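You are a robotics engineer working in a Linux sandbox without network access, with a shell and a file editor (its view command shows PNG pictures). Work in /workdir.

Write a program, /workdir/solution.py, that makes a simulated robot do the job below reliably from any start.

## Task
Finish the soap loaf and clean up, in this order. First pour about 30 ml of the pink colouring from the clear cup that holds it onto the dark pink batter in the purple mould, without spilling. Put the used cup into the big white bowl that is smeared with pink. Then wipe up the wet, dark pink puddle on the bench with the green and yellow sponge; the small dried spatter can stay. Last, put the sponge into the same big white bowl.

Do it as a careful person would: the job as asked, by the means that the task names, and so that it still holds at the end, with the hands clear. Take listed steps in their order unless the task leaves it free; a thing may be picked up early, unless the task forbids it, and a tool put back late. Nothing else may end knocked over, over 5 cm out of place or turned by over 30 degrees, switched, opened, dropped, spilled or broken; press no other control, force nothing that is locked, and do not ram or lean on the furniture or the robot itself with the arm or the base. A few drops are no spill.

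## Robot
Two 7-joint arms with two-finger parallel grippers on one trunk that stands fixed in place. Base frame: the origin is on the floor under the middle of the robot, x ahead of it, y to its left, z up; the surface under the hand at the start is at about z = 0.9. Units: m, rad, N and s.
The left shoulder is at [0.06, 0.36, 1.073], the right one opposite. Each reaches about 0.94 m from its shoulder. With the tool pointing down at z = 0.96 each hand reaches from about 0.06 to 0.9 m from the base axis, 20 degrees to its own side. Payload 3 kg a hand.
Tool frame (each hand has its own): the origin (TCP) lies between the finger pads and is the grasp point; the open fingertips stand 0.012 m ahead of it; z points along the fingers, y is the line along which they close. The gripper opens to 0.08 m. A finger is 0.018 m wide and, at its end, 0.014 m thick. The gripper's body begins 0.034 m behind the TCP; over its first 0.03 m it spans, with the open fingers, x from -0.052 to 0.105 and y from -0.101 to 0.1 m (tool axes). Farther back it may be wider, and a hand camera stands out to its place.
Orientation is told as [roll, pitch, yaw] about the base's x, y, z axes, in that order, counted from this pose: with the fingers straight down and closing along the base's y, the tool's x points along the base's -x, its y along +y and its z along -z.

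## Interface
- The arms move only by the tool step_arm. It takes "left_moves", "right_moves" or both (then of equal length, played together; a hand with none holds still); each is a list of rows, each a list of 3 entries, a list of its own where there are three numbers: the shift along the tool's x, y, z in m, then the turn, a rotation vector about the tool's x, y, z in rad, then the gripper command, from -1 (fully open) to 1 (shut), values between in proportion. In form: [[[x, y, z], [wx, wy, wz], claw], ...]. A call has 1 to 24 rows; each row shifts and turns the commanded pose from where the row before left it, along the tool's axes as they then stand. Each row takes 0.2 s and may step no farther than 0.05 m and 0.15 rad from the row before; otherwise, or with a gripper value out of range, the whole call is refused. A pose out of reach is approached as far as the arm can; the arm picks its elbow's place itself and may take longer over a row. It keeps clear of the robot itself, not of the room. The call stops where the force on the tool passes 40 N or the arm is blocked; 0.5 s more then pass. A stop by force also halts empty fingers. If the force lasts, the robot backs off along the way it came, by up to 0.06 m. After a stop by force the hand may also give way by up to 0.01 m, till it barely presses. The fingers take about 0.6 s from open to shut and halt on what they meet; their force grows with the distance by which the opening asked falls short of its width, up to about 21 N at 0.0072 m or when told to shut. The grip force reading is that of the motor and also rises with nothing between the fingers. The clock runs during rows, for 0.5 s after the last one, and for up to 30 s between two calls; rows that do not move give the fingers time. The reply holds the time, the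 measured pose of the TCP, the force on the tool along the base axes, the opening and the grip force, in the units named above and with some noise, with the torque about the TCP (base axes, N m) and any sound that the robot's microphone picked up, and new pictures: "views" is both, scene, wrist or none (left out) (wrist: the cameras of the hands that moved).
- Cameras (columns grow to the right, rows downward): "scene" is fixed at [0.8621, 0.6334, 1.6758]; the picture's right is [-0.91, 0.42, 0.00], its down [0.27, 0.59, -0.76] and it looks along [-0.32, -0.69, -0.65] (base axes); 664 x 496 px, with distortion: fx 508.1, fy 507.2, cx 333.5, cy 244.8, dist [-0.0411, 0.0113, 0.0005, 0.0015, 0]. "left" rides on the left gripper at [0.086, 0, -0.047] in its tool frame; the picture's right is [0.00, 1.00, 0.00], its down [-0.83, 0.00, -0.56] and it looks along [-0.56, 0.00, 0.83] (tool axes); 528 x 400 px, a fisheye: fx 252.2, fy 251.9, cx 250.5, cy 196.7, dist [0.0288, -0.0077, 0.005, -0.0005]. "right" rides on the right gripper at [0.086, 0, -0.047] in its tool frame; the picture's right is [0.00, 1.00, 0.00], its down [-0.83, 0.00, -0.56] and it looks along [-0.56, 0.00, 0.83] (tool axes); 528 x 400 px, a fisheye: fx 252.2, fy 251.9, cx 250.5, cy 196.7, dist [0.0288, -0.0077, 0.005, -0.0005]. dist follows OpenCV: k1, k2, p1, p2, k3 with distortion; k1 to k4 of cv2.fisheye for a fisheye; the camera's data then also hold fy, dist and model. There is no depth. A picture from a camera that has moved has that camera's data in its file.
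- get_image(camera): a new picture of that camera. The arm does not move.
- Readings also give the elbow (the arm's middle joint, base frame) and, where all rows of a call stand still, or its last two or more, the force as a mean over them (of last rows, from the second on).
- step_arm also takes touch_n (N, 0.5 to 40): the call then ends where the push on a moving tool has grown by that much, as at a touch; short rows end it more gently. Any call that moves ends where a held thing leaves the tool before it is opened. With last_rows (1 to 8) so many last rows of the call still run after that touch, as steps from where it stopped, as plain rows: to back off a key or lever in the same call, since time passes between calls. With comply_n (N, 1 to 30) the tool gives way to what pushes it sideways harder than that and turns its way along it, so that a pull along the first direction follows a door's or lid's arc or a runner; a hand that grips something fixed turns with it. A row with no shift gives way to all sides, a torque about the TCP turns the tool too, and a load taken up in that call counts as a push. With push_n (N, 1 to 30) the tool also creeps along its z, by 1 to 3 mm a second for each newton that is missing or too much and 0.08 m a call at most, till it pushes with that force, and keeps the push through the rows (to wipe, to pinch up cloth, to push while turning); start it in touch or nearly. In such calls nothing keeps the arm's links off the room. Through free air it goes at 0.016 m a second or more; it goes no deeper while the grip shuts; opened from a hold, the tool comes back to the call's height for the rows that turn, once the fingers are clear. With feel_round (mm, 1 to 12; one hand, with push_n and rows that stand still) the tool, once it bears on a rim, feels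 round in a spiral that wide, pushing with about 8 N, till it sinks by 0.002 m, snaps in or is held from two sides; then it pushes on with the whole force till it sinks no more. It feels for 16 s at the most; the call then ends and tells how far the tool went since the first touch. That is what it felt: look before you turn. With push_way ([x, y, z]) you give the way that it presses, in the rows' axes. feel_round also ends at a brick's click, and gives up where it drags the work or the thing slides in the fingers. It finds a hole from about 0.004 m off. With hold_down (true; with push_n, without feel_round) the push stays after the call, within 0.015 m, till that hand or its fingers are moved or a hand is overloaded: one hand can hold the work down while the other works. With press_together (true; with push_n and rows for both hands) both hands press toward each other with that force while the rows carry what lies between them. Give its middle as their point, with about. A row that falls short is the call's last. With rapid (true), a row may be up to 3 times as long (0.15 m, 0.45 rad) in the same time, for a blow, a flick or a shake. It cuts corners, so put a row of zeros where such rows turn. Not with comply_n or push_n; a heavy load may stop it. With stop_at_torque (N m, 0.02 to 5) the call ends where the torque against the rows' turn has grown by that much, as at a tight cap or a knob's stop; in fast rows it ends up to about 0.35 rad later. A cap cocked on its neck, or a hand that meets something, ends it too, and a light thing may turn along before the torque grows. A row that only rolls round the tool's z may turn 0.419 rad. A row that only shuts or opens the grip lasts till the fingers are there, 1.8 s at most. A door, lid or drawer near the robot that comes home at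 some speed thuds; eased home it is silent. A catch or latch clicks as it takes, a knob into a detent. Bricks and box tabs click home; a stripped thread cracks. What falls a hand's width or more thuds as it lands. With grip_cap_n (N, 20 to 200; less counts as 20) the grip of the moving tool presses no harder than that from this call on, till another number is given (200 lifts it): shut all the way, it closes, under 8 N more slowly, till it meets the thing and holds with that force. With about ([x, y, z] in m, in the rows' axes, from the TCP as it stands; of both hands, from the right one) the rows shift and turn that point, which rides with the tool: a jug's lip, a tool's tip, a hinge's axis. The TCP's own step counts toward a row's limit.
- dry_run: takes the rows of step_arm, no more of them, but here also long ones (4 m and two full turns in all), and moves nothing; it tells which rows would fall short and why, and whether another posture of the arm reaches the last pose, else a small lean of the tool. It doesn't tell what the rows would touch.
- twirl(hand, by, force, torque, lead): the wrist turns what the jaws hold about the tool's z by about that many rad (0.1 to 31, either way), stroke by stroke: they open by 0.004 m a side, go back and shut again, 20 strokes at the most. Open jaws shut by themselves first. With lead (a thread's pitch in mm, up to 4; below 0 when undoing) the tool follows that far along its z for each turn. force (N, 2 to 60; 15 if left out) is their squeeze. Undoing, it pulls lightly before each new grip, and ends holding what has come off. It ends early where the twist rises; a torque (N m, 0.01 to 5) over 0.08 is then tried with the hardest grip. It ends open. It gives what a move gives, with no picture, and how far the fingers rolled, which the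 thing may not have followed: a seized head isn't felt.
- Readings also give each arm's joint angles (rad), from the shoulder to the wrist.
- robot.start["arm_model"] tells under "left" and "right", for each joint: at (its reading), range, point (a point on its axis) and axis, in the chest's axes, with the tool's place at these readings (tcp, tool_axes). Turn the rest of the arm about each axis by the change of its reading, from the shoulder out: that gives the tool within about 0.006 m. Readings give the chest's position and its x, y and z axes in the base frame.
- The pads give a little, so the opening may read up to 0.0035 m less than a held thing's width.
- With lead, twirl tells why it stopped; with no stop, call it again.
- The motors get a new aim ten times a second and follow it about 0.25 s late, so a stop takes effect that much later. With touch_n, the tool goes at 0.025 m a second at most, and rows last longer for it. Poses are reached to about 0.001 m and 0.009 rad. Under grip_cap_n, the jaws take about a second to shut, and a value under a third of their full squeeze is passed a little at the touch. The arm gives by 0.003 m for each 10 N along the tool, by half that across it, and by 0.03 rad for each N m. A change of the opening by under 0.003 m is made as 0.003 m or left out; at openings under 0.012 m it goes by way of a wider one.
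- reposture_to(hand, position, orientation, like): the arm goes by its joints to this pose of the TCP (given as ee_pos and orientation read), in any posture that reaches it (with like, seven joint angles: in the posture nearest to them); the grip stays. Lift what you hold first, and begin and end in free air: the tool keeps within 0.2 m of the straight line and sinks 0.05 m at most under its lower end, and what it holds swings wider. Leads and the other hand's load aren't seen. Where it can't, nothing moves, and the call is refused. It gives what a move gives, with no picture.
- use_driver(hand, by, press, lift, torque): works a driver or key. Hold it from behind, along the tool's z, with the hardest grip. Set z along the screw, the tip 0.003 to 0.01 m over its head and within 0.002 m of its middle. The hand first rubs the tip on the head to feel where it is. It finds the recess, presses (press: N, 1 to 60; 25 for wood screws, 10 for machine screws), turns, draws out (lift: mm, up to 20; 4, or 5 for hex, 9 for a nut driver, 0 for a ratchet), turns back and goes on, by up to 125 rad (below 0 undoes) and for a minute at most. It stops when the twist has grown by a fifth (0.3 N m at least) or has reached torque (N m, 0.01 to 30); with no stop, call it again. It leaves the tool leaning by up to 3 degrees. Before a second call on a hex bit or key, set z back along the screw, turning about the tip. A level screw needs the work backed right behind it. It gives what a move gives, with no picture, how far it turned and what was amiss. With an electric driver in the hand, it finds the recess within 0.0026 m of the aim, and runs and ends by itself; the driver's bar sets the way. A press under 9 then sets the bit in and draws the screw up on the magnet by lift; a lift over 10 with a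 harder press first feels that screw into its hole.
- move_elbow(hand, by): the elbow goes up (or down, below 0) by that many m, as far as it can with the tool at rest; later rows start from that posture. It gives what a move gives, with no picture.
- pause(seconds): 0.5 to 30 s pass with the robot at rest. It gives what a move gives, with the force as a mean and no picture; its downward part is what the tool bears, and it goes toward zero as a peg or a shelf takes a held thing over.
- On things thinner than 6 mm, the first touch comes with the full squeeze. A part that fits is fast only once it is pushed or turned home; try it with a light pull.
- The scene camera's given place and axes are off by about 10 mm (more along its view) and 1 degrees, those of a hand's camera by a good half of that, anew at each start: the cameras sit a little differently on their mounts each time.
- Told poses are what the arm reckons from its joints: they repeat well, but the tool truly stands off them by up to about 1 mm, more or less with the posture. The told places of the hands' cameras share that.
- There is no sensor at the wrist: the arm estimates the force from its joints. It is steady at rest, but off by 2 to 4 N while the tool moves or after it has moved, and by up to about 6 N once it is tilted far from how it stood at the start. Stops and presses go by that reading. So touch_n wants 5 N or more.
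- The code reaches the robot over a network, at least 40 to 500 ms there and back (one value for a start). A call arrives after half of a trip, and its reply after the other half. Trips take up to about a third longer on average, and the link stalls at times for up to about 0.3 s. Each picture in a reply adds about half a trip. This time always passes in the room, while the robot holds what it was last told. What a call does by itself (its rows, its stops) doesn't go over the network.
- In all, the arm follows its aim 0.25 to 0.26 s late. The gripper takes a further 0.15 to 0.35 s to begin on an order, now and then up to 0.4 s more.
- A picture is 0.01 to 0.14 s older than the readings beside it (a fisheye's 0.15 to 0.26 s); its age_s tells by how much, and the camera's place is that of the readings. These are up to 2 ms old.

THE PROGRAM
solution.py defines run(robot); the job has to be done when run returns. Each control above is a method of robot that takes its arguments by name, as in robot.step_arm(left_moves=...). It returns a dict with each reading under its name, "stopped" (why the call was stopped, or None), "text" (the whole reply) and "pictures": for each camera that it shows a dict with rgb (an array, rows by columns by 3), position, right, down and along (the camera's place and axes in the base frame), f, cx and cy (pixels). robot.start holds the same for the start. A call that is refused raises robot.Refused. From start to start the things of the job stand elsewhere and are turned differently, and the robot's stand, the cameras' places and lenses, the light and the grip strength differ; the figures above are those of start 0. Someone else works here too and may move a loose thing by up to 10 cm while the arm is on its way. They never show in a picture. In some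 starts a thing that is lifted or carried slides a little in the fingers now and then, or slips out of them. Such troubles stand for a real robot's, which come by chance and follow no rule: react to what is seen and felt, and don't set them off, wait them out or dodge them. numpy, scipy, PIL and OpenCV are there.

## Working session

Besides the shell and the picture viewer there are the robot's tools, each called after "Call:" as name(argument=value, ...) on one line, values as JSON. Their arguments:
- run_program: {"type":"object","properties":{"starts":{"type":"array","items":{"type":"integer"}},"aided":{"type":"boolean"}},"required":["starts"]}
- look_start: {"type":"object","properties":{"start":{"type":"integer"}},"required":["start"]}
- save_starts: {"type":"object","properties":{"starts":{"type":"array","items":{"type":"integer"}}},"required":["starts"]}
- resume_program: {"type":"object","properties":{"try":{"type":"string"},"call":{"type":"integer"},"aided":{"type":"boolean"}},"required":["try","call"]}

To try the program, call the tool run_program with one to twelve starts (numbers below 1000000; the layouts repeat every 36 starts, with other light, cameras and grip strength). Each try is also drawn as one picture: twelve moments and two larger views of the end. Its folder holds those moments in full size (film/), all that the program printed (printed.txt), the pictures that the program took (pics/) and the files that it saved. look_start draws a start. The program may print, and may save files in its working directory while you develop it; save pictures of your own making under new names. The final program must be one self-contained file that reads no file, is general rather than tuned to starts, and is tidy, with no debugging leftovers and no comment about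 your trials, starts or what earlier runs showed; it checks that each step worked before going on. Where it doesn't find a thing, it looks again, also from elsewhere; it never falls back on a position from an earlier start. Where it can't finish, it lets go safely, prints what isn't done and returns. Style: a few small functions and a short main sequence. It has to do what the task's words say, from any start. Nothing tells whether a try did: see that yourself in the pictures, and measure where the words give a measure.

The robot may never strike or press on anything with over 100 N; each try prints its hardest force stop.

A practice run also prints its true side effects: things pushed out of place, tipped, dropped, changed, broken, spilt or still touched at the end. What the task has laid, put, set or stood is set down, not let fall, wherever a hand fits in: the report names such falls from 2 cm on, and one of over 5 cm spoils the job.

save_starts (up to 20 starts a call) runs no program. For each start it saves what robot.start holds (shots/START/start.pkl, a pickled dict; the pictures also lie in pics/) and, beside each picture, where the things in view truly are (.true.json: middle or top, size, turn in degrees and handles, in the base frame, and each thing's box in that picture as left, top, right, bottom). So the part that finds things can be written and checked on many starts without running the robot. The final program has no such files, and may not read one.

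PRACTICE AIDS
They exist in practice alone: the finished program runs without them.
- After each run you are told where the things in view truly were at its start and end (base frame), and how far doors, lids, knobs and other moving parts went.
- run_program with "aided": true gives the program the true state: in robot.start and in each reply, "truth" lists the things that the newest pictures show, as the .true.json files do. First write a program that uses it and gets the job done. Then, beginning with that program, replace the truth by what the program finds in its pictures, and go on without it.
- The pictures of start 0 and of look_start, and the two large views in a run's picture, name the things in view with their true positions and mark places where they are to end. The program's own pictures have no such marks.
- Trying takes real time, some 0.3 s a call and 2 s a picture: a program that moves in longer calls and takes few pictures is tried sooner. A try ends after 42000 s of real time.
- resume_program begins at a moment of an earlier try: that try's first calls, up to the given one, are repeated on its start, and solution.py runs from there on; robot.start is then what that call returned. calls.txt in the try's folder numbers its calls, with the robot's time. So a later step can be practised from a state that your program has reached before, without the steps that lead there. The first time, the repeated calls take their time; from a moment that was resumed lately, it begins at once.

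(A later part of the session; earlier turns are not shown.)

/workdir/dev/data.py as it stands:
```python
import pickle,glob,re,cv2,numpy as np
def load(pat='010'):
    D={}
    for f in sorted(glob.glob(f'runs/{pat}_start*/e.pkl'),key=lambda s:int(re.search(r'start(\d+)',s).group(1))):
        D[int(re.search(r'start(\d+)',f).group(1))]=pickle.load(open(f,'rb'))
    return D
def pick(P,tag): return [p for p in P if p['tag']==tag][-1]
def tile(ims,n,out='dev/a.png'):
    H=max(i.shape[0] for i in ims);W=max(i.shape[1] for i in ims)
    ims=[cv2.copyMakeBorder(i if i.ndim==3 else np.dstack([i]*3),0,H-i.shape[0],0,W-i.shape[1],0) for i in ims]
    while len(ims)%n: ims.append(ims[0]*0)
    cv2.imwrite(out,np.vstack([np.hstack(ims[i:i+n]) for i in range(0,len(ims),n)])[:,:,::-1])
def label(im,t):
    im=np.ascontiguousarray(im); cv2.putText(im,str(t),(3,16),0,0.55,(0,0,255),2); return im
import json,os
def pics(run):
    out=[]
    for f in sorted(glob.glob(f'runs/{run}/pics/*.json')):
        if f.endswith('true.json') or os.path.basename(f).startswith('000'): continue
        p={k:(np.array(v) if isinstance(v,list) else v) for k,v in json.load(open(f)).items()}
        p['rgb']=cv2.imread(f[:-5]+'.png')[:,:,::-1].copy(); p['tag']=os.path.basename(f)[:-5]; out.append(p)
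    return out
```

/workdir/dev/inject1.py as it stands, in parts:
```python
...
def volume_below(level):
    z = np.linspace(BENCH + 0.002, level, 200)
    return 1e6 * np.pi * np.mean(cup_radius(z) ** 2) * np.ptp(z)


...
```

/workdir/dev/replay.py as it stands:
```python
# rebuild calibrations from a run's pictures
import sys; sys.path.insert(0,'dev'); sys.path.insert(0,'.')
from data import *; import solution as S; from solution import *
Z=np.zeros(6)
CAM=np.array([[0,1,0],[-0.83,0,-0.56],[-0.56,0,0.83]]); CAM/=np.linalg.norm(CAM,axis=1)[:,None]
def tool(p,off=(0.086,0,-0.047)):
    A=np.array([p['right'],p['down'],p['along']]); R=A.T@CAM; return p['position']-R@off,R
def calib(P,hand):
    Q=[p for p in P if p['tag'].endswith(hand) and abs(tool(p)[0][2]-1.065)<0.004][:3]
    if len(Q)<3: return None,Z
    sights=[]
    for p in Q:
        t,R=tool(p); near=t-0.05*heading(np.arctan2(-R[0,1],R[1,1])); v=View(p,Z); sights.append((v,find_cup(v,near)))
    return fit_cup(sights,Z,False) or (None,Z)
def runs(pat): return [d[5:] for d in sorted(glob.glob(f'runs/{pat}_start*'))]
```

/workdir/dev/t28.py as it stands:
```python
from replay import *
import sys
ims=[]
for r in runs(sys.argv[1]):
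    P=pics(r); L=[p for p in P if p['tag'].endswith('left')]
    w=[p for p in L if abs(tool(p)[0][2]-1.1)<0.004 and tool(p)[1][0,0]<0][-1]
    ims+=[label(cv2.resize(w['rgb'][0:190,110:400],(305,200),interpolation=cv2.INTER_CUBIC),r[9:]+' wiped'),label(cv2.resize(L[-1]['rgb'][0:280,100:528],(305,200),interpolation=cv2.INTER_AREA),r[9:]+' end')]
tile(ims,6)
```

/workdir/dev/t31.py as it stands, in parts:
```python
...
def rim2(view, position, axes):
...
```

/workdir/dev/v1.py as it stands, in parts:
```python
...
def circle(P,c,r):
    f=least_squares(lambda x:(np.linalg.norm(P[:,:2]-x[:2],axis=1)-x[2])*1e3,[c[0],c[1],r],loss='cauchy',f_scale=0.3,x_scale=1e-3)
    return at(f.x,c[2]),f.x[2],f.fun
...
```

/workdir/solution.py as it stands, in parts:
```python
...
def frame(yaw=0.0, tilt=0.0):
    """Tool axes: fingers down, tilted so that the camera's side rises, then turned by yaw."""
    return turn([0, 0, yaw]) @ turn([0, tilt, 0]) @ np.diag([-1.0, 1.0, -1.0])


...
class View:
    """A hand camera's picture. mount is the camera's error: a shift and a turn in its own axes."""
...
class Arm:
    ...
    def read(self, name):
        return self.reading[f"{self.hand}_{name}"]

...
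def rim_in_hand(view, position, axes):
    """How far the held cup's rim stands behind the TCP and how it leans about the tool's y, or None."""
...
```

Call:
run_program(starts=[412023,77403,640873,158906,903208,261042,519487,734121,98650,845569,377732,606383])

```text
start 412023: the program ran to its end; ended at 267 s after 156 calls; force stops 0; side effects: none; picture: runs/031_start412023/film.png
truly, at the start (base frame, m): colour cup middle [0.447, -0.286, 0.939], turned -67.0 degrees; purple soap mould middle [0.892, -0.067, 0.943], turned -94.0 degrees; batter bowl middle [0.797, 0.139, 0.962], turned -96.0 degrees; sponge middle [0.36, -0.077, 0.916]; blender button middle [0.738, 0.295, 0.953], slid to -0.0 (shut 0.0, open 0.002); stick blender middle [0.699, 0.301, 0.925], turned 79.0 degrees; jar lid middle [0.714, -0.335, 0.983], turned -90.0 degrees; jar lid middle [0.725, -0.399, 1.009], turned -90.0 degrees; bottle cap middle [0.811, -0.305, 1.057], turned 0.0 degrees; brown measuring spoon middle [0.761, 0.25, 0.908], turned -154.0 degrees; jar lid middle [0.888, 0.25, 1.047], turned -120.0 degrees; steel measuring spoon middle [0.749, 0.262, 0.906], turned -167.0 degrees; gold mica jar middle [0.725, -0.399, 0.995], turned -90.0 degrees; jar lid middle [0.726, -0.398, 0.973], turned 80.0 degrees; infrared thermometer middle [0.66, 0.39, 0.916], turned -78.0 degrees; sugar jar middle [0.714, -0.335, 0.943], turned -90.0 degrees
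truly, at the end (base frame, m): colour cup middle [0.819, 0.121, 0.943], turned 139.0 degrees; purple soap mould middle [0.892, -0.067, 0.943], turned -94.0 degrees; batter bowl middle [0.797, 0.139, 0.962], turned -96.0 degrees; sponge middle [0.751, 0.12, 0.952]; batter jug middle [0.415, 0.62, 0.98], turned -70.0 degrees; black spatula middle [0.37, -0.548, 0.905], turned -90.0 degrees; bottle cap middle [0.741, -0.569, 1.093], turned -60.0 degrees; jar lid middle [0.725, -0.399, 1.009], turned -90.0 degrees
truly, parts that move: blender button slides from 0 (shut) to 2 (open) mm: -0 at the start, -0 to -0 on the way, -0 at the end; mister head slides from 0 (shut) to 7 (open) mm: -0 at the start, -0 to -0 on the way, -0 at the end; scoop release wire turns from 0 (shut) to 2 (open) degrees: -0 at the start, -0 to -0 on the way, -0 at the end; pump head slides from 0 (shut) to 7 (open) mm: -0 at the start, -0 to -0 on the way, -0 at the end; thermometer button slides from 0 (shut) to 2 (open) mm: -0 at the start, -0 to -0 on the way, -0 at the end
Poured 30.5 ml of 72.8 ml.
Done.

start 77403: the program ran to its end; ended at 308 s after 154 calls; force stops 0; side effects: none; picture: runs/031_start77403/film.png
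truly, at the start (base frame, m): colour cup middle [0.447, -0.286, 0.939], turned -67.0 degrees; purple soap mould middle [0.892, -0.067, 0.943], turned -94.0 degrees; batter bowl middle [0.797, 0.139, 0.962], turned -96.0 degrees; sponge middle [0.36, -0.077, 0.916]; bottle cap middle [0.811, -0.305, 1.057], turned 0.0 degrees; jar lid middle [0.725, -0.399, 1.009], turned -90.0 degrees; jar lid middle [0.714, -0.335, 0.983], turned -90.0 degrees; gold mica jar middle [0.725, -0.399, 0.995], turned -90.0 degrees; bottle cap middle [0.741, -0.569, 1.093], turned -60.0 degrees; jar lid middle [0.726, -0.398, 0.973], turned 80.0 degrees; jar lid middle [0.781, -0.413, 0.993], turned -88.0 degrees; jar lid middle [0.727, -0.467, 0.973], turned -125.0 degrees; sugar jar middle [0.714, -0.335, 0.943], turned -90.0 degrees; jar lid middle [0.891, -0.387, 1.06], turned -90.0 degrees; lotion base bottle middle [0.811, -0.305, 0.981], turned 0.0 degrees; jar lid middle [0.78, -0.357, 0.951], turned -162.0 degrees
truly, at the end (base frame, m): colour cup middle [0.825, 0.12, 0.943], turned 138.0 degrees; purple soap mould middle [0.892, -0.067, 0.943], turned -94.0 degrees; batter bowl middle [0.803, 0.139, 0.962], turned -97.0 degrees; sponge middle [0.755, 0.122, 0.952]; batter jug middle [0.415, 0.62, 0.98], turned -70.0 degrees; black spatula middle [0.37, -0.548, 0.905], turned -90.0 degrees; bottle cap middle [0.741, -0.569, 1.093], turned -60.0 degrees; jar lid middle [0.725, -0.399, 1.009], turned -90.0 degrees
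truly, parts that move: mister head slides from 0 (shut) to 7 (open) mm: -0 at the start, -0 to -0 on the way, -0 at the end; scoop release wire turns from 0 (shut) to 2 (open) degrees: -0 at the start, -0 to -0 on the way, -0 at the end; pump head slides from 0 (shut) to 7 (open) mm: -0 at the start, -0 to -0 on the way, -0 at the end; blender button slides from 0 (shut) to 2 (open) mm: -0 at the start, -0 to -0 on the way, -0 at the end; thermometer button slides from 0 (shut) to 2 (open) mm: -0 at the start, -0 to -0 on the way, -0 at the end
Poured 30.0 ml of 73.4 ml.
Done.

start 640873: the program ran to its end; ended at 271 s after 156 calls; force stops 0; side effects: none; picture: runs/031_start640873/film.png
truly, at the start (base frame, m): colour cup middle [0.549, -0.168, 0.939], turned -45.0 degrees; purple soap mould middle [0.892, -0.067, 0.943], turned -94.0 degrees; batter bowl middle [0.797, 0.139, 0.962], turned -96.0 degrees; sponge middle [0.326, 0.021, 0.916]; jar lid middle [0.888, 0.25, 1.047], turned -120.0 degrees; blender button middle [0.738, 0.295, 0.953], slid to -0.0 (shut 0.0, open 0.002); bottle cap middle [0.811, -0.305, 1.057], turned 0.0 degrees; jar lid middle [0.714, -0.335, 0.983], turned -90.0 degrees; stick blender middle [0.699, 0.301, 0.925], turned 79.0 degrees; jar lid middle [0.725, -0.399, 1.009], turned -90.0 degrees; thermometer button middle [0.709, 0.376, 0.932], slid to -0.0 (shut 0.0, open 0.002); gold mica jar middle [0.725, -0.399, 0.995], turned -90.0 degrees; infrared thermometer middle [0.66, 0.39, 0.916], turned -78.0 degrees; steel measuring spoon middle [0.749, 0.262, 0.906], turned -167.0 degrees; brown measuring spoon middle [0.761, 0.25, 0.908], turned -154.0 degrees; small mixing cup middle [0.778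, 0.363, 0.928], turned -90.0 degrees
truly, at the end (base frame, m): colour cup middle [0.819, 0.118, 0.943], turned 161.0 degrees; purple soap mould middle [0.892, -0.067, 0.943], turned -94.0 degrees; batter bowl middle [0.797, 0.139, 0.962], turned -96.0 degrees; sponge middle [0.751, 0.12, 0.952]; batter jug middle [0.415, 0.62, 0.98], turned -70.0 degrees; black spatula middle [0.37, -0.548, 0.905], turned -90.0 degrees; bottle cap middle [0.741, -0.569, 1.093], turned -60.0 degrees; jar lid middle [0.725, -0.399, 1.009], turned -90.0 degrees
truly, parts that move: blender button slides from 0 (shut) to 2 (open) mm: -0 at the start, -0 to -0 on the way, -0 at the end; thermometer button slides from 0 (shut) to 2 (open) mm: -0 at the start, -0 to -0 on the way, -0 at the end; mister head slides from 0 (shut) to 7 (open) mm: -0 at the start, -0 to -0 on the way, -0 at the end; scoop release wire turns from 0 (shut) to 2 (open) degrees: -0 at the start, -0 to -0 on the way, -0 at the end; pump head slides from 0 (shut) to 7 (open) mm: -0 at the start, -0 to -0 on the way, -0 at the end
Poured 28.7 ml of 74.0 ml.
Done.

start 158906: the program ran to its end; ended at 263 s after 158 calls; force stops 0; side effects: none; picture: runs/031_start158906/film.png
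truly, at the start (base frame, m): colour cup middle [0.5, 0.011, 0.939], turned 113.0 degrees; purple soap mould middle [0.842, -0.117, 0.943], turned -94.0 degrees; batter bowl middle [0.747, 0.089, 0.962], turned -96.0 degrees; sponge middle [0.281, 0.02, 0.916]; bottle cap middle [0.761, -0.355, 1.057], turned 0.0 degrees; jar lid middle [0.664, -0.385, 0.983], turned -90.0 degrees; jar lid middle [0.675, -0.449, 1.009], turned -90.0 degrees; gold mica jar middle [0.675, -0.449, 0.995], turned -90.0 degrees; jar lid middle [0.676, -0.448, 0.973], turned 80.0 degrees; sugar jar middle [0.664, -0.385, 0.943], turned -90.0 degrees; lotion base bottle middle [0.761, -0.355, 0.981], turned 0.0 degrees; jar lid middle [0.731, -0.463, 0.993], turned -88.0 degrees; batter scoop middle [0.728, -0.249, 0.914], turned -1.0 degrees
truly, at the end (base frame, m): colour cup middle [0.769, 0.069, 0.943], turned -41.0 degrees; purple soap mould middle [0.842, -0.117, 0.943], turned -94.0 degrees; batter bowl middle [0.746, 0.088, 0.962], turned -95.0 degrees; sponge middle [0.7, 0.072, 0.952]; batter jug middle [0.365, 0.57, 0.98], turned -70.0 degrees; black spatula middle [0.32, -0.598, 0.905], turned -90.0 degrees; jar lid middle [0.675, -0.449, 1.009], turned -90.0 degrees; bottle cap middle [0.691, -0.619, 1.093], turned -60.0 degrees; jar lid middle [0.664, -0.385, 0.983], turned -90.0 degrees; gold mica jar middle [0.675, -0.449, 0.995], turned -90.0 degrees; stick blender cord middle [0.567, 0.557, 0.91]; jar lid middle [0.676, -0.448, 0.973], turned 80.0 degrees; jar lid middle [0.677, -0.517, 0.973], turned -125.0 degrees; infrared thermometer middle [0.61, 0.34, 0.916], turned -78.0 degrees; sugar jar middle [0.664, -0.385, 0.943], turned -90.0 degrees
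truly, parts that move: scoop release wire turns from 0 (shut) to 2 (open) degrees: -0 at the start, -0 to -0 on the way, -0 at the end; mister head slides from 0 (shut) to 7 (open) mm: -0 at the start, -0 to -0 on the way, -0 at the end; blender button slides from 0 (shut) to 2 (open) mm: -0 at the start, -0 to -0 on the way, -0 at the end; thermometer button slides from 0 (shut) to 2 (open) mm: -0 at the start, -0 to -0 on the way, -0 at the end; pump head slides from 0 (shut) to 7 (open) mm: -0 at the start, -0 to -0 on the way, -0 at the end; white clay lid lever turns from 0 (shut) to 85 (open) degrees: -0 at the start, -0 to -0 on the way, -0 at the end
Poured 34.5 ml of 72.6 ml.
Done.

start 903208: the program ran to its end; ended at 278 s after 153 calls; force stops 0; side effects: none; picture: runs/031_start903208/film.png
truly, at the start (base frame, m): colour cup middle [0.475, -0.233, 0.939], turned 139.0 degrees; purple soap mould middle [0.843, 0.033, 0.943], turned -94.0 degrees; batter bowl middle [0.747, 0.239, 0.962], turned -96.0 degrees; sponge middle [0.299, 0.092, 0.916]; bottle cap middle [0.761, -0.205, 1.057], turned 0.0 degrees; jar lid middle [0.675, -0.299, 1.009], turned -90.0 degrees; jar lid middle [0.664, -0.235, 0.983], turned -90.0 degrees; gold mica jar middle [0.675, -0.299, 0.995], turned -90.0 degrees; jar lid middle [0.676, -0.298, 0.973], turned 80.0 degrees; bottle cap middle [0.691, -0.469, 1.093], turned -60.0 degrees; jar lid middle [0.731, -0.313, 0.993], turned -88.0 degrees; sugar jar middle [0.664, -0.235, 0.943], turned -90.0 degrees; jar lid middle [0.677, -0.367, 0.973], turned -125.0 degrees; jar lid middle [0.841, -0.287, 1.06], turned -90.0 degrees; lotion base bottle middle [0.761, -0.205, 0.981], turned 0.0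 degrees; jar lid middle [0.73, -0.257, 0.951], turned -162.0 degrees
truly, at the end (base frame, m): colour cup middle [0.77, 0.22, 0.943], turned -25.0 degrees; purple soap mould middle [0.842, 0.034, 0.943], turned -94.0 degrees; batter bowl middle [0.748, 0.239, 0.962], turned -95.0 degrees; sponge middle [0.7, 0.218, 0.953]; black spatula middle [0.32, -0.448, 0.905], turned -90.0 degrees; bottle cap middle [0.691, -0.469, 1.093], turned -60.0 degrees; batter jug middle [0.365, 0.72, 0.98], turned -70.0 degrees; jar lid middle [0.675, -0.299, 1.009], turned -90.0 degrees; water bottle middle [0.691, -0.469, 0.998], turned -60.0 degrees; jar lid middle [0.677, -0.367, 0.973], turned -125.0 degrees; infrared thermometer middle [0.61, 0.49, 0.916], turned -78.0 degrees; gold mica jar middle [0.675, -0.299, 0.995], turned -90.0 degrees; thermometer button middle [0.659, 0.477, 0.932], slid to -0.0 (shut 0.0, open 0.002)
truly, parts that move: mister head slides from 0 (shut) to 7 (open) mm: -0 at the start, -0 to -0 on the way, -0 at the end; scoop release wire turns from 0 (shut) to 2 (open) degrees: -0 at the start, -0 to -0 on the way, -0 at the end; pump head slides from 0 (shut) to 7 (open) mm: -0 at the start, -0 to -0 on the way, -0 at the end; thermometer button slides from 0 (shut) to 2 (open) mm: -0 at the start, -0 to -0 on the way, -0 at the end; blender button slides from 0 (shut) to 2 (open) mm: -0 at the start, -0 to -0 on the way, -0 at the end
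Poured 29.6 ml of 72.9 ml.
Done.

start 261042: the program ran to its end; ended at 290 s after 166 calls; force stops 0; side effects: none; picture: runs/031_start261042/film.png
truly, at the start (base frame, m): colour cup middle [0.462, -0.138, 0.939], turned -111.0 degrees; purple soap mould middle [0.843, -0.017, 0.943], turned -94.0 degrees; batter bowl middle [0.747, 0.189, 0.962], turned -96.0 degrees; sponge middle [0.389, 0.107, 0.916]; bottle cap middle [0.761, -0.255, 1.057], turned 0.0 degrees; jar lid middle [0.664, -0.285, 0.983], turned -90.0 degrees; jar lid middle [0.675, -0.349, 1.009], turned -90.0 degrees
truly, at the end (base frame, m): colour cup middle [0.77, 0.174, 0.943], turned 95.0 degrees; purple soap mould middle [0.842, -0.016, 0.943], turned -94.0 degrees; batter bowl middle [0.747, 0.189, 0.962], turned -96.0 degrees; sponge middle [0.701, 0.17, 0.952]; black spatula middle [0.32, -0.498, 0.905], turned -90.0 degrees; batter jug middle [0.365, 0.67, 0.98], turned -70.0 degrees; bottle cap middle [0.691, -0.519, 1.093], turned -60.0 degrees; jar lid middle [0.675, -0.349, 1.009], turned -90.0 degrees; infrared thermometer middle [0.61, 0.44, 0.916], turned -78.0 degrees; gold mica jar middle [0.675, -0.349, 0.995], turned -90.0 degrees; jar lid middle [0.677, -0.417, 0.973], turned -125.0 degrees; water bottle middle [0.691, -0.519, 0.998], turned -60.0 degrees; jar lid middle [0.676, -0.348, 0.973], turned 80.0 degrees; thermometer button middle [0.659, 0.427, 0.932], slid to -0.0 (shut 0.0, open 0.002); jar lid middle [0.664, -0.285, 0.983], turned -90.0 degrees
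truly, parts that move: mister head slides from 0 (shut) to 7 (open) mm: -0 at the start, -0 to -0 on the way, -0 at the end; scoop release wire turns from 0 (shut) to 2 (open) degrees: -0 at the start, -0 to -0 on the way, -0 at the end; pump head slides from 0 (shut) to 7 (open) mm: -0 at the start, -0 to -0 on the way, -0 at the end; thermometer button slides from 0 (shut) to 2 (open) mm: -0 at the start, -0 to -0 on the way, -0 at the end; blender button slides from 0 (shut) to 2 (open) mm: -0 at the start, -0 to -0 on the way, -0 at the end
Poured 28.7 ml of 74.1 ml.
Done.

start 519487: the program ran to its end; ended at 267 s after 153 calls; force stops 0; side effects: none; picture: runs/031_start519487/film.png
truly, at the start (base frame, m): colour cup middle [0.52, -0.351, 0.939], turned -143.0 degrees; purple soap mould middle [0.893, -0.067, 0.943], turned -94.0 degrees; batter bowl middle [0.797, 0.139, 0.962], turned -96.0 degrees; sponge middle [0.45, 0.246, 0.916]; bottle cap middle [0.811, -0.305, 1.057], turned 0.0 degrees; jar lid middle [0.725, -0.399, 1.009], turned -90.0 degrees; jar lid middle [0.714, -0.335, 0.983], turned -90.0 degrees; gold mica jar middle [0.725, -0.399, 0.995], turned -90.0 degrees; jar lid middle [0.726, -0.398, 0.973], turned 80.0 degrees; jar lid middle [0.781, -0.413, 0.993], turned -88.0 degrees; sugar jar middle [0.714, -0.335, 0.943], turned -90.0 degrees; bottle cap middle [0.741, -0.569, 1.093], turned -60.0 degrees; lotion base bottle middle [0.811, -0.305, 0.981], turned 0.0 degrees; jar lid middle [0.727, -0.467, 0.973], turned -125.0 degrees; jar lid middle [0.78, -0.357, 0.951], turned -162.0 degrees; jar lid middle [0.891, -0.387, 1.06], turned -90.0 degrees
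truly, at the end (base frame, m): colour cup middle [0.826, 0.121, 0.943], turned 63.0 degrees; purple soap mould middle [0.892, -0.066, 0.943], turned -94.0 degrees; batter bowl middle [0.804, 0.138, 0.962], turned -96.0 degrees; sponge middle [0.756, 0.121, 0.952]; batter jug middle [0.415, 0.62, 0.98], turned -70.0 degrees; black spatula middle [0.37, -0.548, 0.905], turned -90.0 degrees; bottle cap middle [0.741, -0.569, 1.093], turned -60.0 degrees; jar lid middle [0.725, -0.399, 1.009], turned -90.0 degrees
truly, parts that move: mister head slides from 0 (shut) to 7 (open) mm: -0 at the start, -0 to -0 on the way, -0 at the end; scoop release wire turns from 0 (shut) to 2 (open) degrees: -0 at the start, -0 to -0 on the way, -0 at the end; pump head slides from 0 (shut) to 7 (open) mm: -0 at the start, -0 to -0 on the way, -0 at the end; blender button slides from 0 (shut) to 2 (open) mm: -0 at the start, -0 to -0 on the way, -0 at the end; thermometer button slides from 0 (shut) to 2 (open) mm: -0 at the start, -0 to -0 on the way, -0 at the end
Poured 30.0 ml of 73.1 ml.
Done.

start 734121: the program ran to its end; ended at 282 s after 156 calls; force stops 0; side effects: none; picture: runs/031_start734121/film.png
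truly, at the start (base frame, m): colour cup middle [0.415, -0.286, 0.939], turned 155.0 degrees; purple soap mould middle [0.842, -0.017, 0.943], turned -94.0 degrees; batter bowl middle [0.747, 0.189, 0.962], turned -96.0 degrees; sponge middle [0.437, 0.284, 0.916]; bottle cap middle [0.761, -0.255, 1.057], turned 0.0 degrees; jar lid middle [0.675, -0.349, 1.009], turned -90.0 degrees; jar lid middle [0.664, -0.285, 0.983], turned -90.0 degrees; gold mica jar middle [0.675, -0.349, 0.995], turned -90.0 degrees; bottle cap middle [0.691, -0.519, 1.093], turned -60.0 degrees; jar lid middle [0.676, -0.348, 0.973], turned 80.0 degrees; jar lid middle [0.731, -0.363, 0.993], turned -88.0 degrees; jar lid middle [0.841, -0.337, 1.06], turned -90.0 degrees; lotion base bottle middle [0.761, -0.255, 0.981], turned 0.0 degrees; sugar jar middle [0.664, -0.285, 0.943], turned -90.0 degrees; jar lid middle [0.677, -0.417, 0.973], turned -125.0 degrees; bottle cap middle [0.868, -0.395, 1.096], turned -102.0 degrees
truly, at the end (base frame, m): colour cup middle [0.769, 0.169, 0.943], turned 2.0 degrees; purple soap mould middle [0.842, -0.017, 0.943], turned -94.0 degrees; batter bowl middle [0.747, 0.189, 0.962], turned -96.0 degrees; sponge middle [0.701, 0.17, 0.952]; black spatula middle [0.32, -0.498, 0.905], turned -90.0 degrees; batter jug middle [0.365, 0.67, 0.98], turned -70.0 degrees; bottle cap middle [0.691, -0.519, 1.093], turned -60.0 degrees; jar lid middle [0.675, -0.349, 1.009], turned -90.0 degrees; gold mica jar middle [0.675, -0.349, 0.995], turned -90.0 degrees; jar lid middle [0.677, -0.417, 0.973], turned -125.0 degrees; infrared thermometer middle [0.61, 0.44, 0.916], turned -78.0 degrees; jar lid middle [0.676, -0.348, 0.973], turned 80.0 degrees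; water bottle middle [0.691, -0.519, 0.998], turned -60.0 degrees; jar lid middle [0.664, -0.285, 0.983], turned -90.0 degrees; thermometer button middle [0.659, 0.426, 0.932], slid to -0.0 (shut 0.0, open 0.002)
truly, parts that move: mister head slides from 0 (shut) to 7 (open) mm: -0 at the start, -0 to -0 on the way, -0 at the end; scoop release wire turns from 0 (shut) to 2 (open) degrees: -0 at the start, -0 to -0 on the way, -0 at the end; pump head slides from 0 (shut) to 7 (open) mm: -0 at the start, -0 to -0 on the way, -0 at the end; thermometer button slides from 0 (shut) to 2 (open) mm: -0 at the start, -0 to -0 on the way, -0 at the end; blender button slides from 0 (shut) to 2 (open) mm: -0 at the start, -0 to -0 on the way, -0 at the end
Poured 28.3 ml of 74.0 ml.
Done.

start 98650: the program ran to its end; ended at 318 s after 166 calls; force stops 0; side effects: none; picture: runs/031_start98650/film.png
truly, at the start (base frame, m): colour cup middle [0.381, -0.242, 0.939], turned 29.0 degrees; purple soap mould middle [0.842, -0.067, 0.943], turned -94.0 degrees; batter bowl middle [0.747, 0.139, 0.962], turned -96.0 degrees; sponge middle [0.375, 0.089, 0.916]; bottle cap middle [0.761, -0.305, 1.057], turned 0.0 degrees; jar lid middle [0.664, -0.335, 0.983], turned -90.0 degrees; blender button middle [0.688, 0.295, 0.953], slid to -0.0 (shut 0.0, open 0.002); jar lid middle [0.675, -0.399, 1.009], turned -90.0 degrees; jar lid middle [0.838, 0.25, 1.047], turned -120.0 degrees; stick blender middle [0.649, 0.301, 0.925], turned 79.0 degrees; gold mica jar middle [0.675, -0.399, 0.995], turned -90.0 degrees; jar lid middle [0.676, -0.398, 0.973], turned 80.0 degrees; brown measuring spoon middle [0.711, 0.25, 0.908], turned -154.0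 degrees; steel measuring spoon middle [0.699, 0.262, 0.906], turned -167.0 degrees; lotion base bottle middle [0.761, -0.305, 0.981], turned 0.0 degrees; thermometer button middle [0.659, 0.376, 0.932], slid to -0.0 (shut 0.0, open 0.002)
truly, at the end (base frame, m): colour cup middle [0.779, 0.12, 0.943], turned -125.0 degrees; purple soap mould middle [0.842, -0.067, 0.943], turned -94.0 degrees; batter bowl middle [0.756, 0.137, 0.962], turned -94.0 degrees; sponge middle [0.708, 0.121, 0.952]; batter jug middle [0.365, 0.62, 0.98], turned -70.0 degrees; black spatula middle [0.32, -0.548, 0.905], turned -90.0 degrees; bottle cap middle [0.691, -0.569, 1.093], turned -60.0 degrees; jar lid middle [0.675, -0.399, 1.009], turned -90.0 degrees; gold mica jar middle [0.675, -0.399, 0.995], turned -90.0 degrees; jar lid middle [0.664, -0.335, 0.983], turned -90.0 degrees; jar lid middle [0.677, -0.467, 0.973], turned -125.0 degrees; jar lid middle [0.676, -0.398, 0.973], turned 80.0 degrees; stick blender cord middle [0.567, 0.607, 0.91]; infrared thermometer middle [0.61, 0.39, 0.916], turned -78.0 degrees; water bottle middle [0.691, -0.569, 0.998], turned -60.0 degrees; thermometer button middle [0.659, 0.376, 0.932], slid to -0.0 (shut 0.0, open 0.002)
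truly, parts that move: blender button slides from 0 (shut) to 2 (open) mm: -0 at the start, -0 to -0 on the way, -0 at the end; thermometer button slides from 0 (shut) to 2 (open) mm: -0 at the start, -0 to -0 on the way, -0 at the end; mister head slides from 0 (shut) to 7 (open) mm: -0 at the start, -0 to -0 on the way, -0 at the end; scoop release wire turns from 0 (shut) to 2 (open) degrees: -0 at the start, -0 to -0 on the way, -0 at the end; pump head slides from 0 (shut) to 7 (open) mm: -0 at the start, -0 to -0 on the way, -0 at the end
Poured 28.9 ml of 73.6 ml.
Done.

start 845569: the program ran to its end; ended at 266 s after 153 calls; force stops 0; side effects: none; picture: runs/031_start845569/film.png
truly, at the start (base frame, m): colour cup middle [0.549, -0.168, 0.939], turned -45.0 degrees; purple soap mould middle [0.892, -0.067, 0.943], turned -94.0 degrees; batter bowl middle [0.797, 0.139, 0.962], turned -96.0 degrees; sponge middle [0.326, 0.021, 0.916]; jar lid middle [0.725, -0.399, 1.009], turned -90.0 degrees; jar lid middle [0.714, -0.335, 0.983], turned -90.0 degrees; bottle cap middle [0.811, -0.305, 1.057], turned 0.0 degrees; gold mica jar middle [0.725, -0.399, 0.995], turned -90.0 degrees; jar lid middle [0.726, -0.398, 0.973], turned 80.0 degrees; bottle cap middle [0.741, -0.569, 1.093], turned -60.0 degrees; jar lid middle [0.781, -0.413, 0.993], turned -88.0 degrees; sugar jar middle [0.714, -0.335, 0.943], turned -90.0 degrees; jar lid middle [0.727, -0.467, 0.973], turned -125.0 degrees; blender button middle [0.738, 0.295, 0.953], slid to -0.0 (shut 0.0, open 0.002); stick blender middle [0.699, 0.301, 0.925], turned 79.0 degrees; umber oxide jar middle [0.726, -0.398, 0.938], turned 80.0 degrees
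truly, at the end (base frame, m): colour cup middle [0.821, 0.119, 0.943], turned 161.0 degrees; purple soap mould middle [0.892, -0.067, 0.943], turned -94.0 degrees; batter bowl middle [0.799, 0.139, 0.962], turned -96.0 degrees; sponge middle [0.754, 0.12, 0.952]; batter jug middle [0.415, 0.62, 0.98], turned -70.0 degrees; black spatula middle [0.37, -0.548, 0.905], turned -90.0 degrees; bottle cap middle [0.741, -0.569, 1.093], turned -60.0 degrees; jar lid middle [0.725, -0.399, 1.009], turned -90.0 degrees
truly, parts that move: blender button slides from 0 (shut) to 2 (open) mm: -0 at the start, -0 to -0 on the way, -0 at the end; mister head slides from 0 (shut) to 7 (open) mm: -0 at the start, -0 to -0 on the way, -0 at the end; scoop release wire turns from 0 (shut) to 2 (open) degrees: -0 at the start, -0 to -0 on the way, -0 at the end; pump head slides from 0 (shut) to 7 (open) mm: -0 at the start, -0 to -0 on the way, -0 at the end; thermometer button slides from 0 (shut) to 2 (open) mm: -0 at the start, -0 to -0 on the way, -0 at the end
Poured 27.3 ml of 73.6 ml.
Done.

start 377732: the program ran to its end; ended at 332 s after 153 calls; force stops 0; side effects: none; picture: runs/031_start377732/film.png
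truly, at the start (base frame, m): colour cup middle [0.471, -0.331, 0.939], turned 109.0 degrees; purple soap mould middle [0.842, -0.067, 0.943], turned -94.0 degrees; batter bowl middle [0.747, 0.139, 0.962], turned -96.0 degrees; sponge middle [0.263, 0.147, 0.916]; jar lid middle [0.838, 0.25, 1.047], turned -120.0 degrees; bottle cap middle [0.761, -0.305, 1.057], turned 0.0 degrees; blender button middle [0.688, 0.295, 0.953], slid to -0.0 (shut 0.0, open 0.002); blender shaft middle [0.92, 0.167, 1.06], turned 168.0 degrees; jar lid middle [0.675, -0.399, 1.009], turned -90.0 degrees; jar lid middle [0.664, -0.335, 0.983], turned -90.0 degrees; stick blender middle [0.649, 0.301, 0.925], turned 79.0 degrees; recipe note middle [0.95, 0.262, 1.101], its own corners [[0.912, 0.298, 1.1], [0.904, 0.237, 1.099], [0.988, 0.225, 1.1], [0.996, 0.287, 1.1]], 100% lying open; gold mica jar middle [0.675, -0.399, 0.995], turned -90.0 degrees; brown measuring spoon middle [0.711, 0.25, 0.908], turned -154.0 degrees; steel measuring spoon middle [0.699, 0.262, 0.906], turned -167.0 degrees; soy wax jar middle [0.838, 0.25, 0.976], turned -120.0 degrees
truly, at the end (base frame, m): colour cup middle [0.771, 0.118, 0.943], turned -45.0 degrees; purple soap mould middle [0.842, -0.067, 0.943], turned -94.0 degrees; batter bowl middle [0.749, 0.139, 0.962], turned -96.0 degrees; sponge middle [0.702, 0.123, 0.952]; batter jug middle [0.365, 0.62, 0.98], turned -70.0 degrees; black spatula middle [0.32, -0.548, 0.905], turned -90.0 degrees; bottle cap middle [0.691, -0.569, 1.093], turned -60.0 degrees; jar lid middle [0.675, -0.399, 1.009], turned -90.0 degrees; gold mica jar middle [0.675, -0.399, 0.995], turned -90.0 degrees; jar lid middle [0.664, -0.335, 0.983], turned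 -90.0 degrees; jar lid middle [0.677, -0.467, 0.973], turned -125.0 degrees; jar lid middle [0.676, -0.398, 0.973], turned 80.0 degrees; stick blender cord middle [0.567, 0.607, 0.91]; infrared thermometer middle [0.61, 0.39, 0.916], turned -78.0 degrees; thermometer button middle [0.659, 0.376, 0.932], slid to -0.0 (shut 0.0, open 0.002); water bottle middle [0.691, -0.569, 0.998], turned -60.0 degrees
truly, parts that move: blender button slides from 0 (shut) to 2 (open) mm: -0 at the start, -0 to -0 on the way, -0 at the end; mister head slides from 0 (shut) to 7 (open) mm: -0 at the start, -0 to -0 on the way, -0 at the end; scoop release wire turns from 0 (shut) to 2 (open) degrees: -0 at the start, -0 to -0 on the way, -0 at the end; pump head slides from 0 (shut) to 7 (open) mm: -0 at the start, -0 to -0 on the way, -0 at the end; thermometer button slides from 0 (shut) to 2 (open) mm: -0 at the start, -0 to -0 on the way, -0 at the end
Poured 30.5 ml of 73.0 ml.
Done.

start 606383: the program ran to its end; ended at 263 s after 154 calls; force stops 0; side effects: none; picture: runs/031_start606383/film.png
truly, at the start (base frame, m): colour cup middle [0.395, -0.215, 0.939], turned -130.0 degrees; purple soap mould middle [0.793, -0.117, 0.943], turned -94.0 degrees; batter bowl middle [0.697, 0.089, 0.962], turned -96.0 degrees; sponge middle [0.314, 0.114, 0.916]; bottle cap middle [0.711, -0.355, 1.057], turned 0.0 degrees; jar lid middle [0.788, 0.2, 1.047], turned -120.0 degrees; jar lid middle [0.625, -0.449, 1.009], turned -90.0 degrees; blender shaft middle [0.87, 0.118, 1.06], turned 168.0 degrees; blender button middle [0.638, 0.245, 0.953], slid to -0.0 (shut 0.0, open 0.002); jar lid middle [0.614, -0.385, 0.983], turned -90.0 degrees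; gold mica jar middle [0.625, -0.449, 0.995], turned -90.0 degrees; jar lid middle [0.791, -0.437, 1.06], turned -90.0 degrees; stick blender middle [0.599, 0.252, 0.925], turned 79.0 degrees; recipe note middle [0.9, 0.212, 1.101], its own corners [[0.862, 0.249, 1.1], [0.854, 0.187, 1.099], [0.938, 0.175, 1.1], [0.946, 0.237, 1.1]], 100% lying open; bottle cap middle [0.641, -0.619, 1.093], turned -60.0 degrees; jar lid middle [0.681, -0.463, 0.993], turned -88.0 degrees
truly, at the end (base frame, m): colour cup middle [0.726, 0.065, 0.943], turned 78.0 degrees; purple soap mould middle [0.792, -0.116, 0.943], turned -94.0 degrees; batter bowl middle [0.704, 0.088, 0.962], turned -94.0 degrees; sponge middle [0.657, 0.07, 0.952]; batter jug middle [0.315, 0.57, 0.98], turned -70.0 degrees; jar lid middle [0.625, -0.449, 1.009], turned -90.0 degrees; gold mica jar middle [0.625, -0.449, 0.995], turned -90.0 degrees; jar lid middle [0.614, -0.385, 0.983], turned -90.0 degrees; black spatula middle [0.27, -0.598, 0.905], turned -90.0 degrees; jar lid middle [0.626, -0.448, 0.973], turned 80.0 degrees; stick blender cord middle [0.517, 0.557, 0.91]; jar lid middle [0.627, -0.517, 0.973], turned -125.0 degrees; infrared thermometer middle [0.56, 0.34, 0.916], turned -78.0 degrees; sugar jar middle [0.614, -0.385, 0.943], turned -90.0 degrees; jar lid middle [0.681, -0.463, 0.993], turned -88.0 degrees; bottle cap middle [0.711, -0.355, 1.057], turned 0.0 degrees
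truly, parts that move: blender button slides from 0 (shut) to 2 (open) mm: -0 at the start, -0 to -0 on the way, -0 at the end; mister head slides from 0 (shut) to 7 (open) mm: -0 at the start, -0 to -0 on the way, -0 at the end; scoop release wire turns from 0 (shut) to 2 (open) degrees: -0 at the start, -0 to -0 on the way, -0 at the end; pump head slides from 0 (shut) to 7 (open) mm: -0 at the start, -0 to -0 on the way, -0 at the end; thermometer button slides from 0 (shut) to 2 (open) mm: -0 at the start, -0 to -0 on the way, -0 at the end; chrysanthemum lid lever turns from 0 (shut) to 85 (open) degrees: -0 at the start, -0 to -0 on the way, -0 at the end
Poured 29.0 ml of 72.9 ml.
Done.
```

```bash
cd /workdir && cmp solution.py dev/solution_v7.py; cat > dev/t35.py <<'E'
from replay import *
for r in runs(sys.argv[1]):
    P=pics(r); c,m=calib(P,'right')
    i=next(k for k,p in enumerate(P) if p['tag'].endswith('left'))
    Q=[p for p in P[:i+2] if p['tag'].endswith('right') and abs(Rotation.from_matrix(tool(p)[1]@frame()).as_euler('xyz')[2]+2.94)<0.06]
    fits=[rim_in_hand(View(p,m),*tool(p)) for p in Q]
    print('%-8s'%r[9:],open(f'runs/{r}/printed.txt').read().split('\n')[0][7:], ' | '.join('%4.1f %5.2f'%(f[0]*1e3,f[1]) if f else 'None' for f in fits), np.round(m*[1e3,1e3,1e3,57,57,57],1))
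E
python dev/t35.py 031; python dev/t28.py 031
```

```text
158906   34.5 ml of 72.6 ml. 19.5 -0.04 | 20.0 -0.04 | 20.0 -0.02 | 20.5 -0.02 | 20.0 -0.02 [  4.9   1.2 -12.5  -0.1  -0.1  -0. ]
261042   28.7 ml of 74.1 ml. 20.5 -0.04 | 21.5 -0.02 | 21.5  0.00 | 21.5  0.00 | 21.5  0.00 [2.5 5.7 0.2 0.5 0.1 0.1]
377732   30.5 ml of 73.0 ml. 21.5  0.00 | 21.5  0.00 | 21.5 -0.02 | 22.0  0.00 | 22.0  0.00 [ 4.5 -4.6 -3.3  0.4  0.2  0.1]
412023   30.5 ml of 72.8 ml. 21.0  0.02 | 21.0  0.02 | 21.0  0.02 | 21.0  0.02 | 21.0  0.02 [-4.6 -4.6 -2.2  0.2 -0.2 -0.1]
519487   30.0 ml of 73.1 ml. None | None | None | None | None [-1.7  1.2 16.1  0.4 -0.1 -0.1]
606383   29.0 ml of 72.9 ml. 19.5 -0.02 | 19.5 -0.02 | 19.5 -0.02 | 19.5 -0.02 | 19.5 -0.02 [ 0.9 -2.4  4.9  0.7 -0.2 -0.1]
640873   28.7 ml of 74.0 ml. 20.5  0.02 | 20.5  0.02 | 20.5  0.02 | 20.5  0.02 | 20.5  0.02 [-3.   1.4  0.1  0.4 -0.5 -0.2]
734121   28.3 ml of 74.0 ml. 21.0  0.00 | 21.0  0.00 | 21.0  0.00 | 21.0  0.00 | 21.0  0.00 [ 0.6  4.7  1.2  0.1 -0.7 -0.3]
77403    30.0 ml of 73.4 ml. 20.5 -0.04 | None | 20.5 -0.04 | 20.5 -0.04 | 20.5 -0.04 [ 4.6 -0.4 10.2  0.5 -0.1 -0. ]
845569   27.3 ml of 73.6 ml. 17.5  0.02 | 17.5  0.02 | 17.5  0.02 | 17.5  0.02 | 17.5  0.02 [ 5.   2.8  4.9  1.1 -0.3 -0.1]
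903208   29.6 ml of 72.9 ml. 19.5  0.02 | 19.5  0.02 | 19.5  0.02 | 20.0  0.02 | 19.5  0.02 [2.1 3.7 4.1 0.3 0.1 0.1]
98650    28.9 ml of 73.6 ml. 21.0 -0.04 | 21.0 -0.04 | 22.0  0.00 | 22.0  0.00 | 21.0 -0.04 [-4.5  4.2 -0.4  0.2 -0.1 -0.1]
```

View /workdir/dev/a.png

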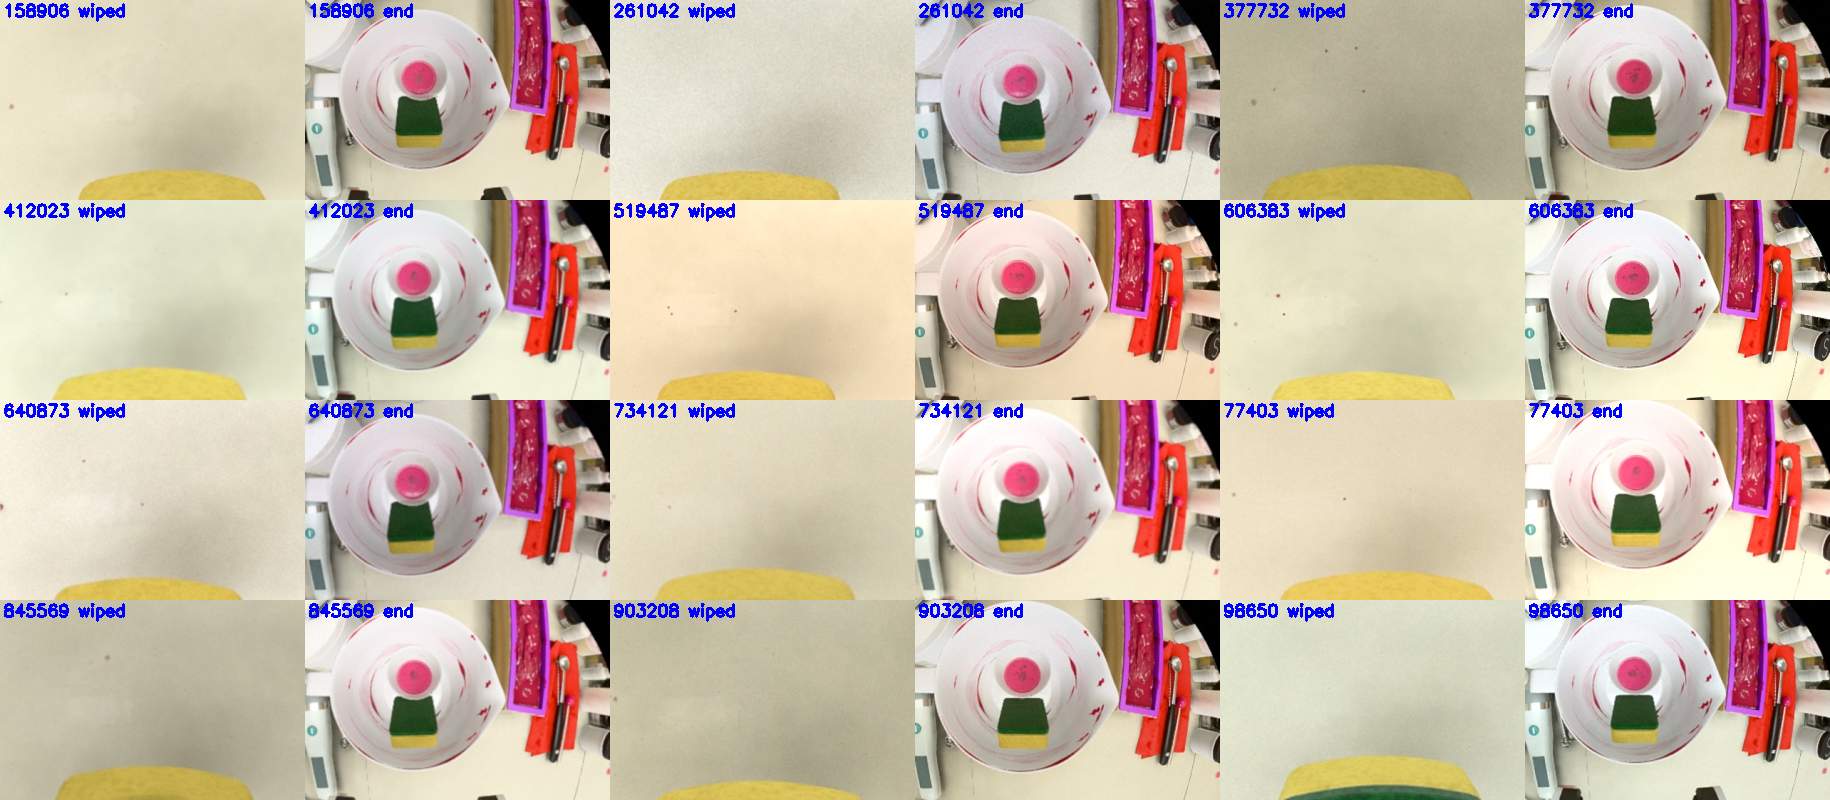

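```bash
cd /workdir && cat > dev/t36.py <<'E'
from replay import *
from t31 import rim2
ims=[]
for r in runs('031')+runs('025'):
    P=pics(r); c,m=calib(P,'right'); cl,ml=calib(P,'left')
    print('%-10s'%(r[1:3]+' '+r[9:]),open(f'runs/{r}/printed.txt').read().split('\n')[0][7:], 'left camera: %.1f'%(volume_below(c[2])-volume_below(cl[2])) if cl is not None else '')
    if r[9:] in('519487','77403','158906','845569'):
        Q=[p for p in P if p['tag'].endswith('right') and abs(Rotation.from_matrix(tool(p)[1]@frame()).as_euler('xyz')[2]+2.94)<0.06]
        for p in Q[0],Q[2]:
            d,l,s,px=rim2(View(p,m),*tool(p)); im=p['rgb'].copy()
            for q in px[::2]: cv2.circle(im,tuple(int(round(a)) for a in q),1,(0,200,0),-1)
            ims.append(label(cv2.resize(im[200:,110:400],None,fx=1.5,fy=1.5),'%s %.1f %.2f s%.2f'%(r[9:],d*1e3,l,s)))
tile(ims,4)
E
python dev/t36.py
```

```text
31 158906  34.5 ml of 72.6 ml. left camera: 29.6
31 261042  28.7 ml of 74.1 ml. left camera: 29.9
31 377732  30.5 ml of 73.0 ml. left camera: 31.1
31 412023  30.5 ml of 72.8 ml. left camera: 31.9
31 519487  30.0 ml of 73.1 ml. left camera: 29.9
31 606383  29.0 ml of 72.9 ml. left camera: 30.1
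31 640873  28.7 ml of 74.0 ml. left camera: 30.6
31 734121  28.3 ml of 74.0 ml. left camera: 30.8
31 77403   30.0 ml of 73.4 ml. left camera: 30.8
31 845569  27.3 ml of 73.6 ml. left camera: 30.0
31 903208  29.6 ml of 72.9 ml. left camera: 29.6
31 98650   28.9 ml of 73.6 ml. left camera: 29.9
25 185411  30.2 ml of 73.3 ml. left camera: 31.3
25 274500  32.4 ml of 72.4 ml. left camera: 30.8
25 316920  31.3 ml of 73.1 ml. left camera: 31.2
25 337966  30.4 ml of 72.9 ml. left camera: 30.6
25 366729  30.4 ml of 73.5 ml. left camera: 30.4
25 395878  30.4 ml of 73.4 ml. left camera: 32.0
25 52191   30.1 ml of 73.9 ml. left camera: 30.4
25 554741  28.9 ml of 73.7 ml. left camera: 30.6
25 573956  30.6 ml of 73.4 ml. left camera: 32.1Traceback (most recent call last):
  File "/workdir/dev/t36.py", line 5, in <module>
    P=pics(r); c,m=calib(P,'right'); cl,ml=calib(P,'left')
                                           ~~~~~^^^^^^^^^^
  File "/workdir/dev/replay.py", line 14, in calib
    return fit_cup(sights,Z,False) or (None,Z)
           ~~~~~~~^^^^^^^^^^^^^^^^
  File "/workdir/solution.py", line 329, in fit_cup
    edges = [(view, trace(view, -view.green, *disc), trace(view, view.blue, *rim)) for view, (disc, rim) in sights]
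                                                                                             ^^^^^^^^^^^
TypeError: cannot unpack non-iterable NoneType object
```

View /workdir/dev/a.png

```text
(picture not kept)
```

```bash
cd /workdir && sed -i "s/runs('031')+runs('025')/runs('031')/" dev/t36.py && python dev/t36.py > /dev/null
```

```text
(no output)
```

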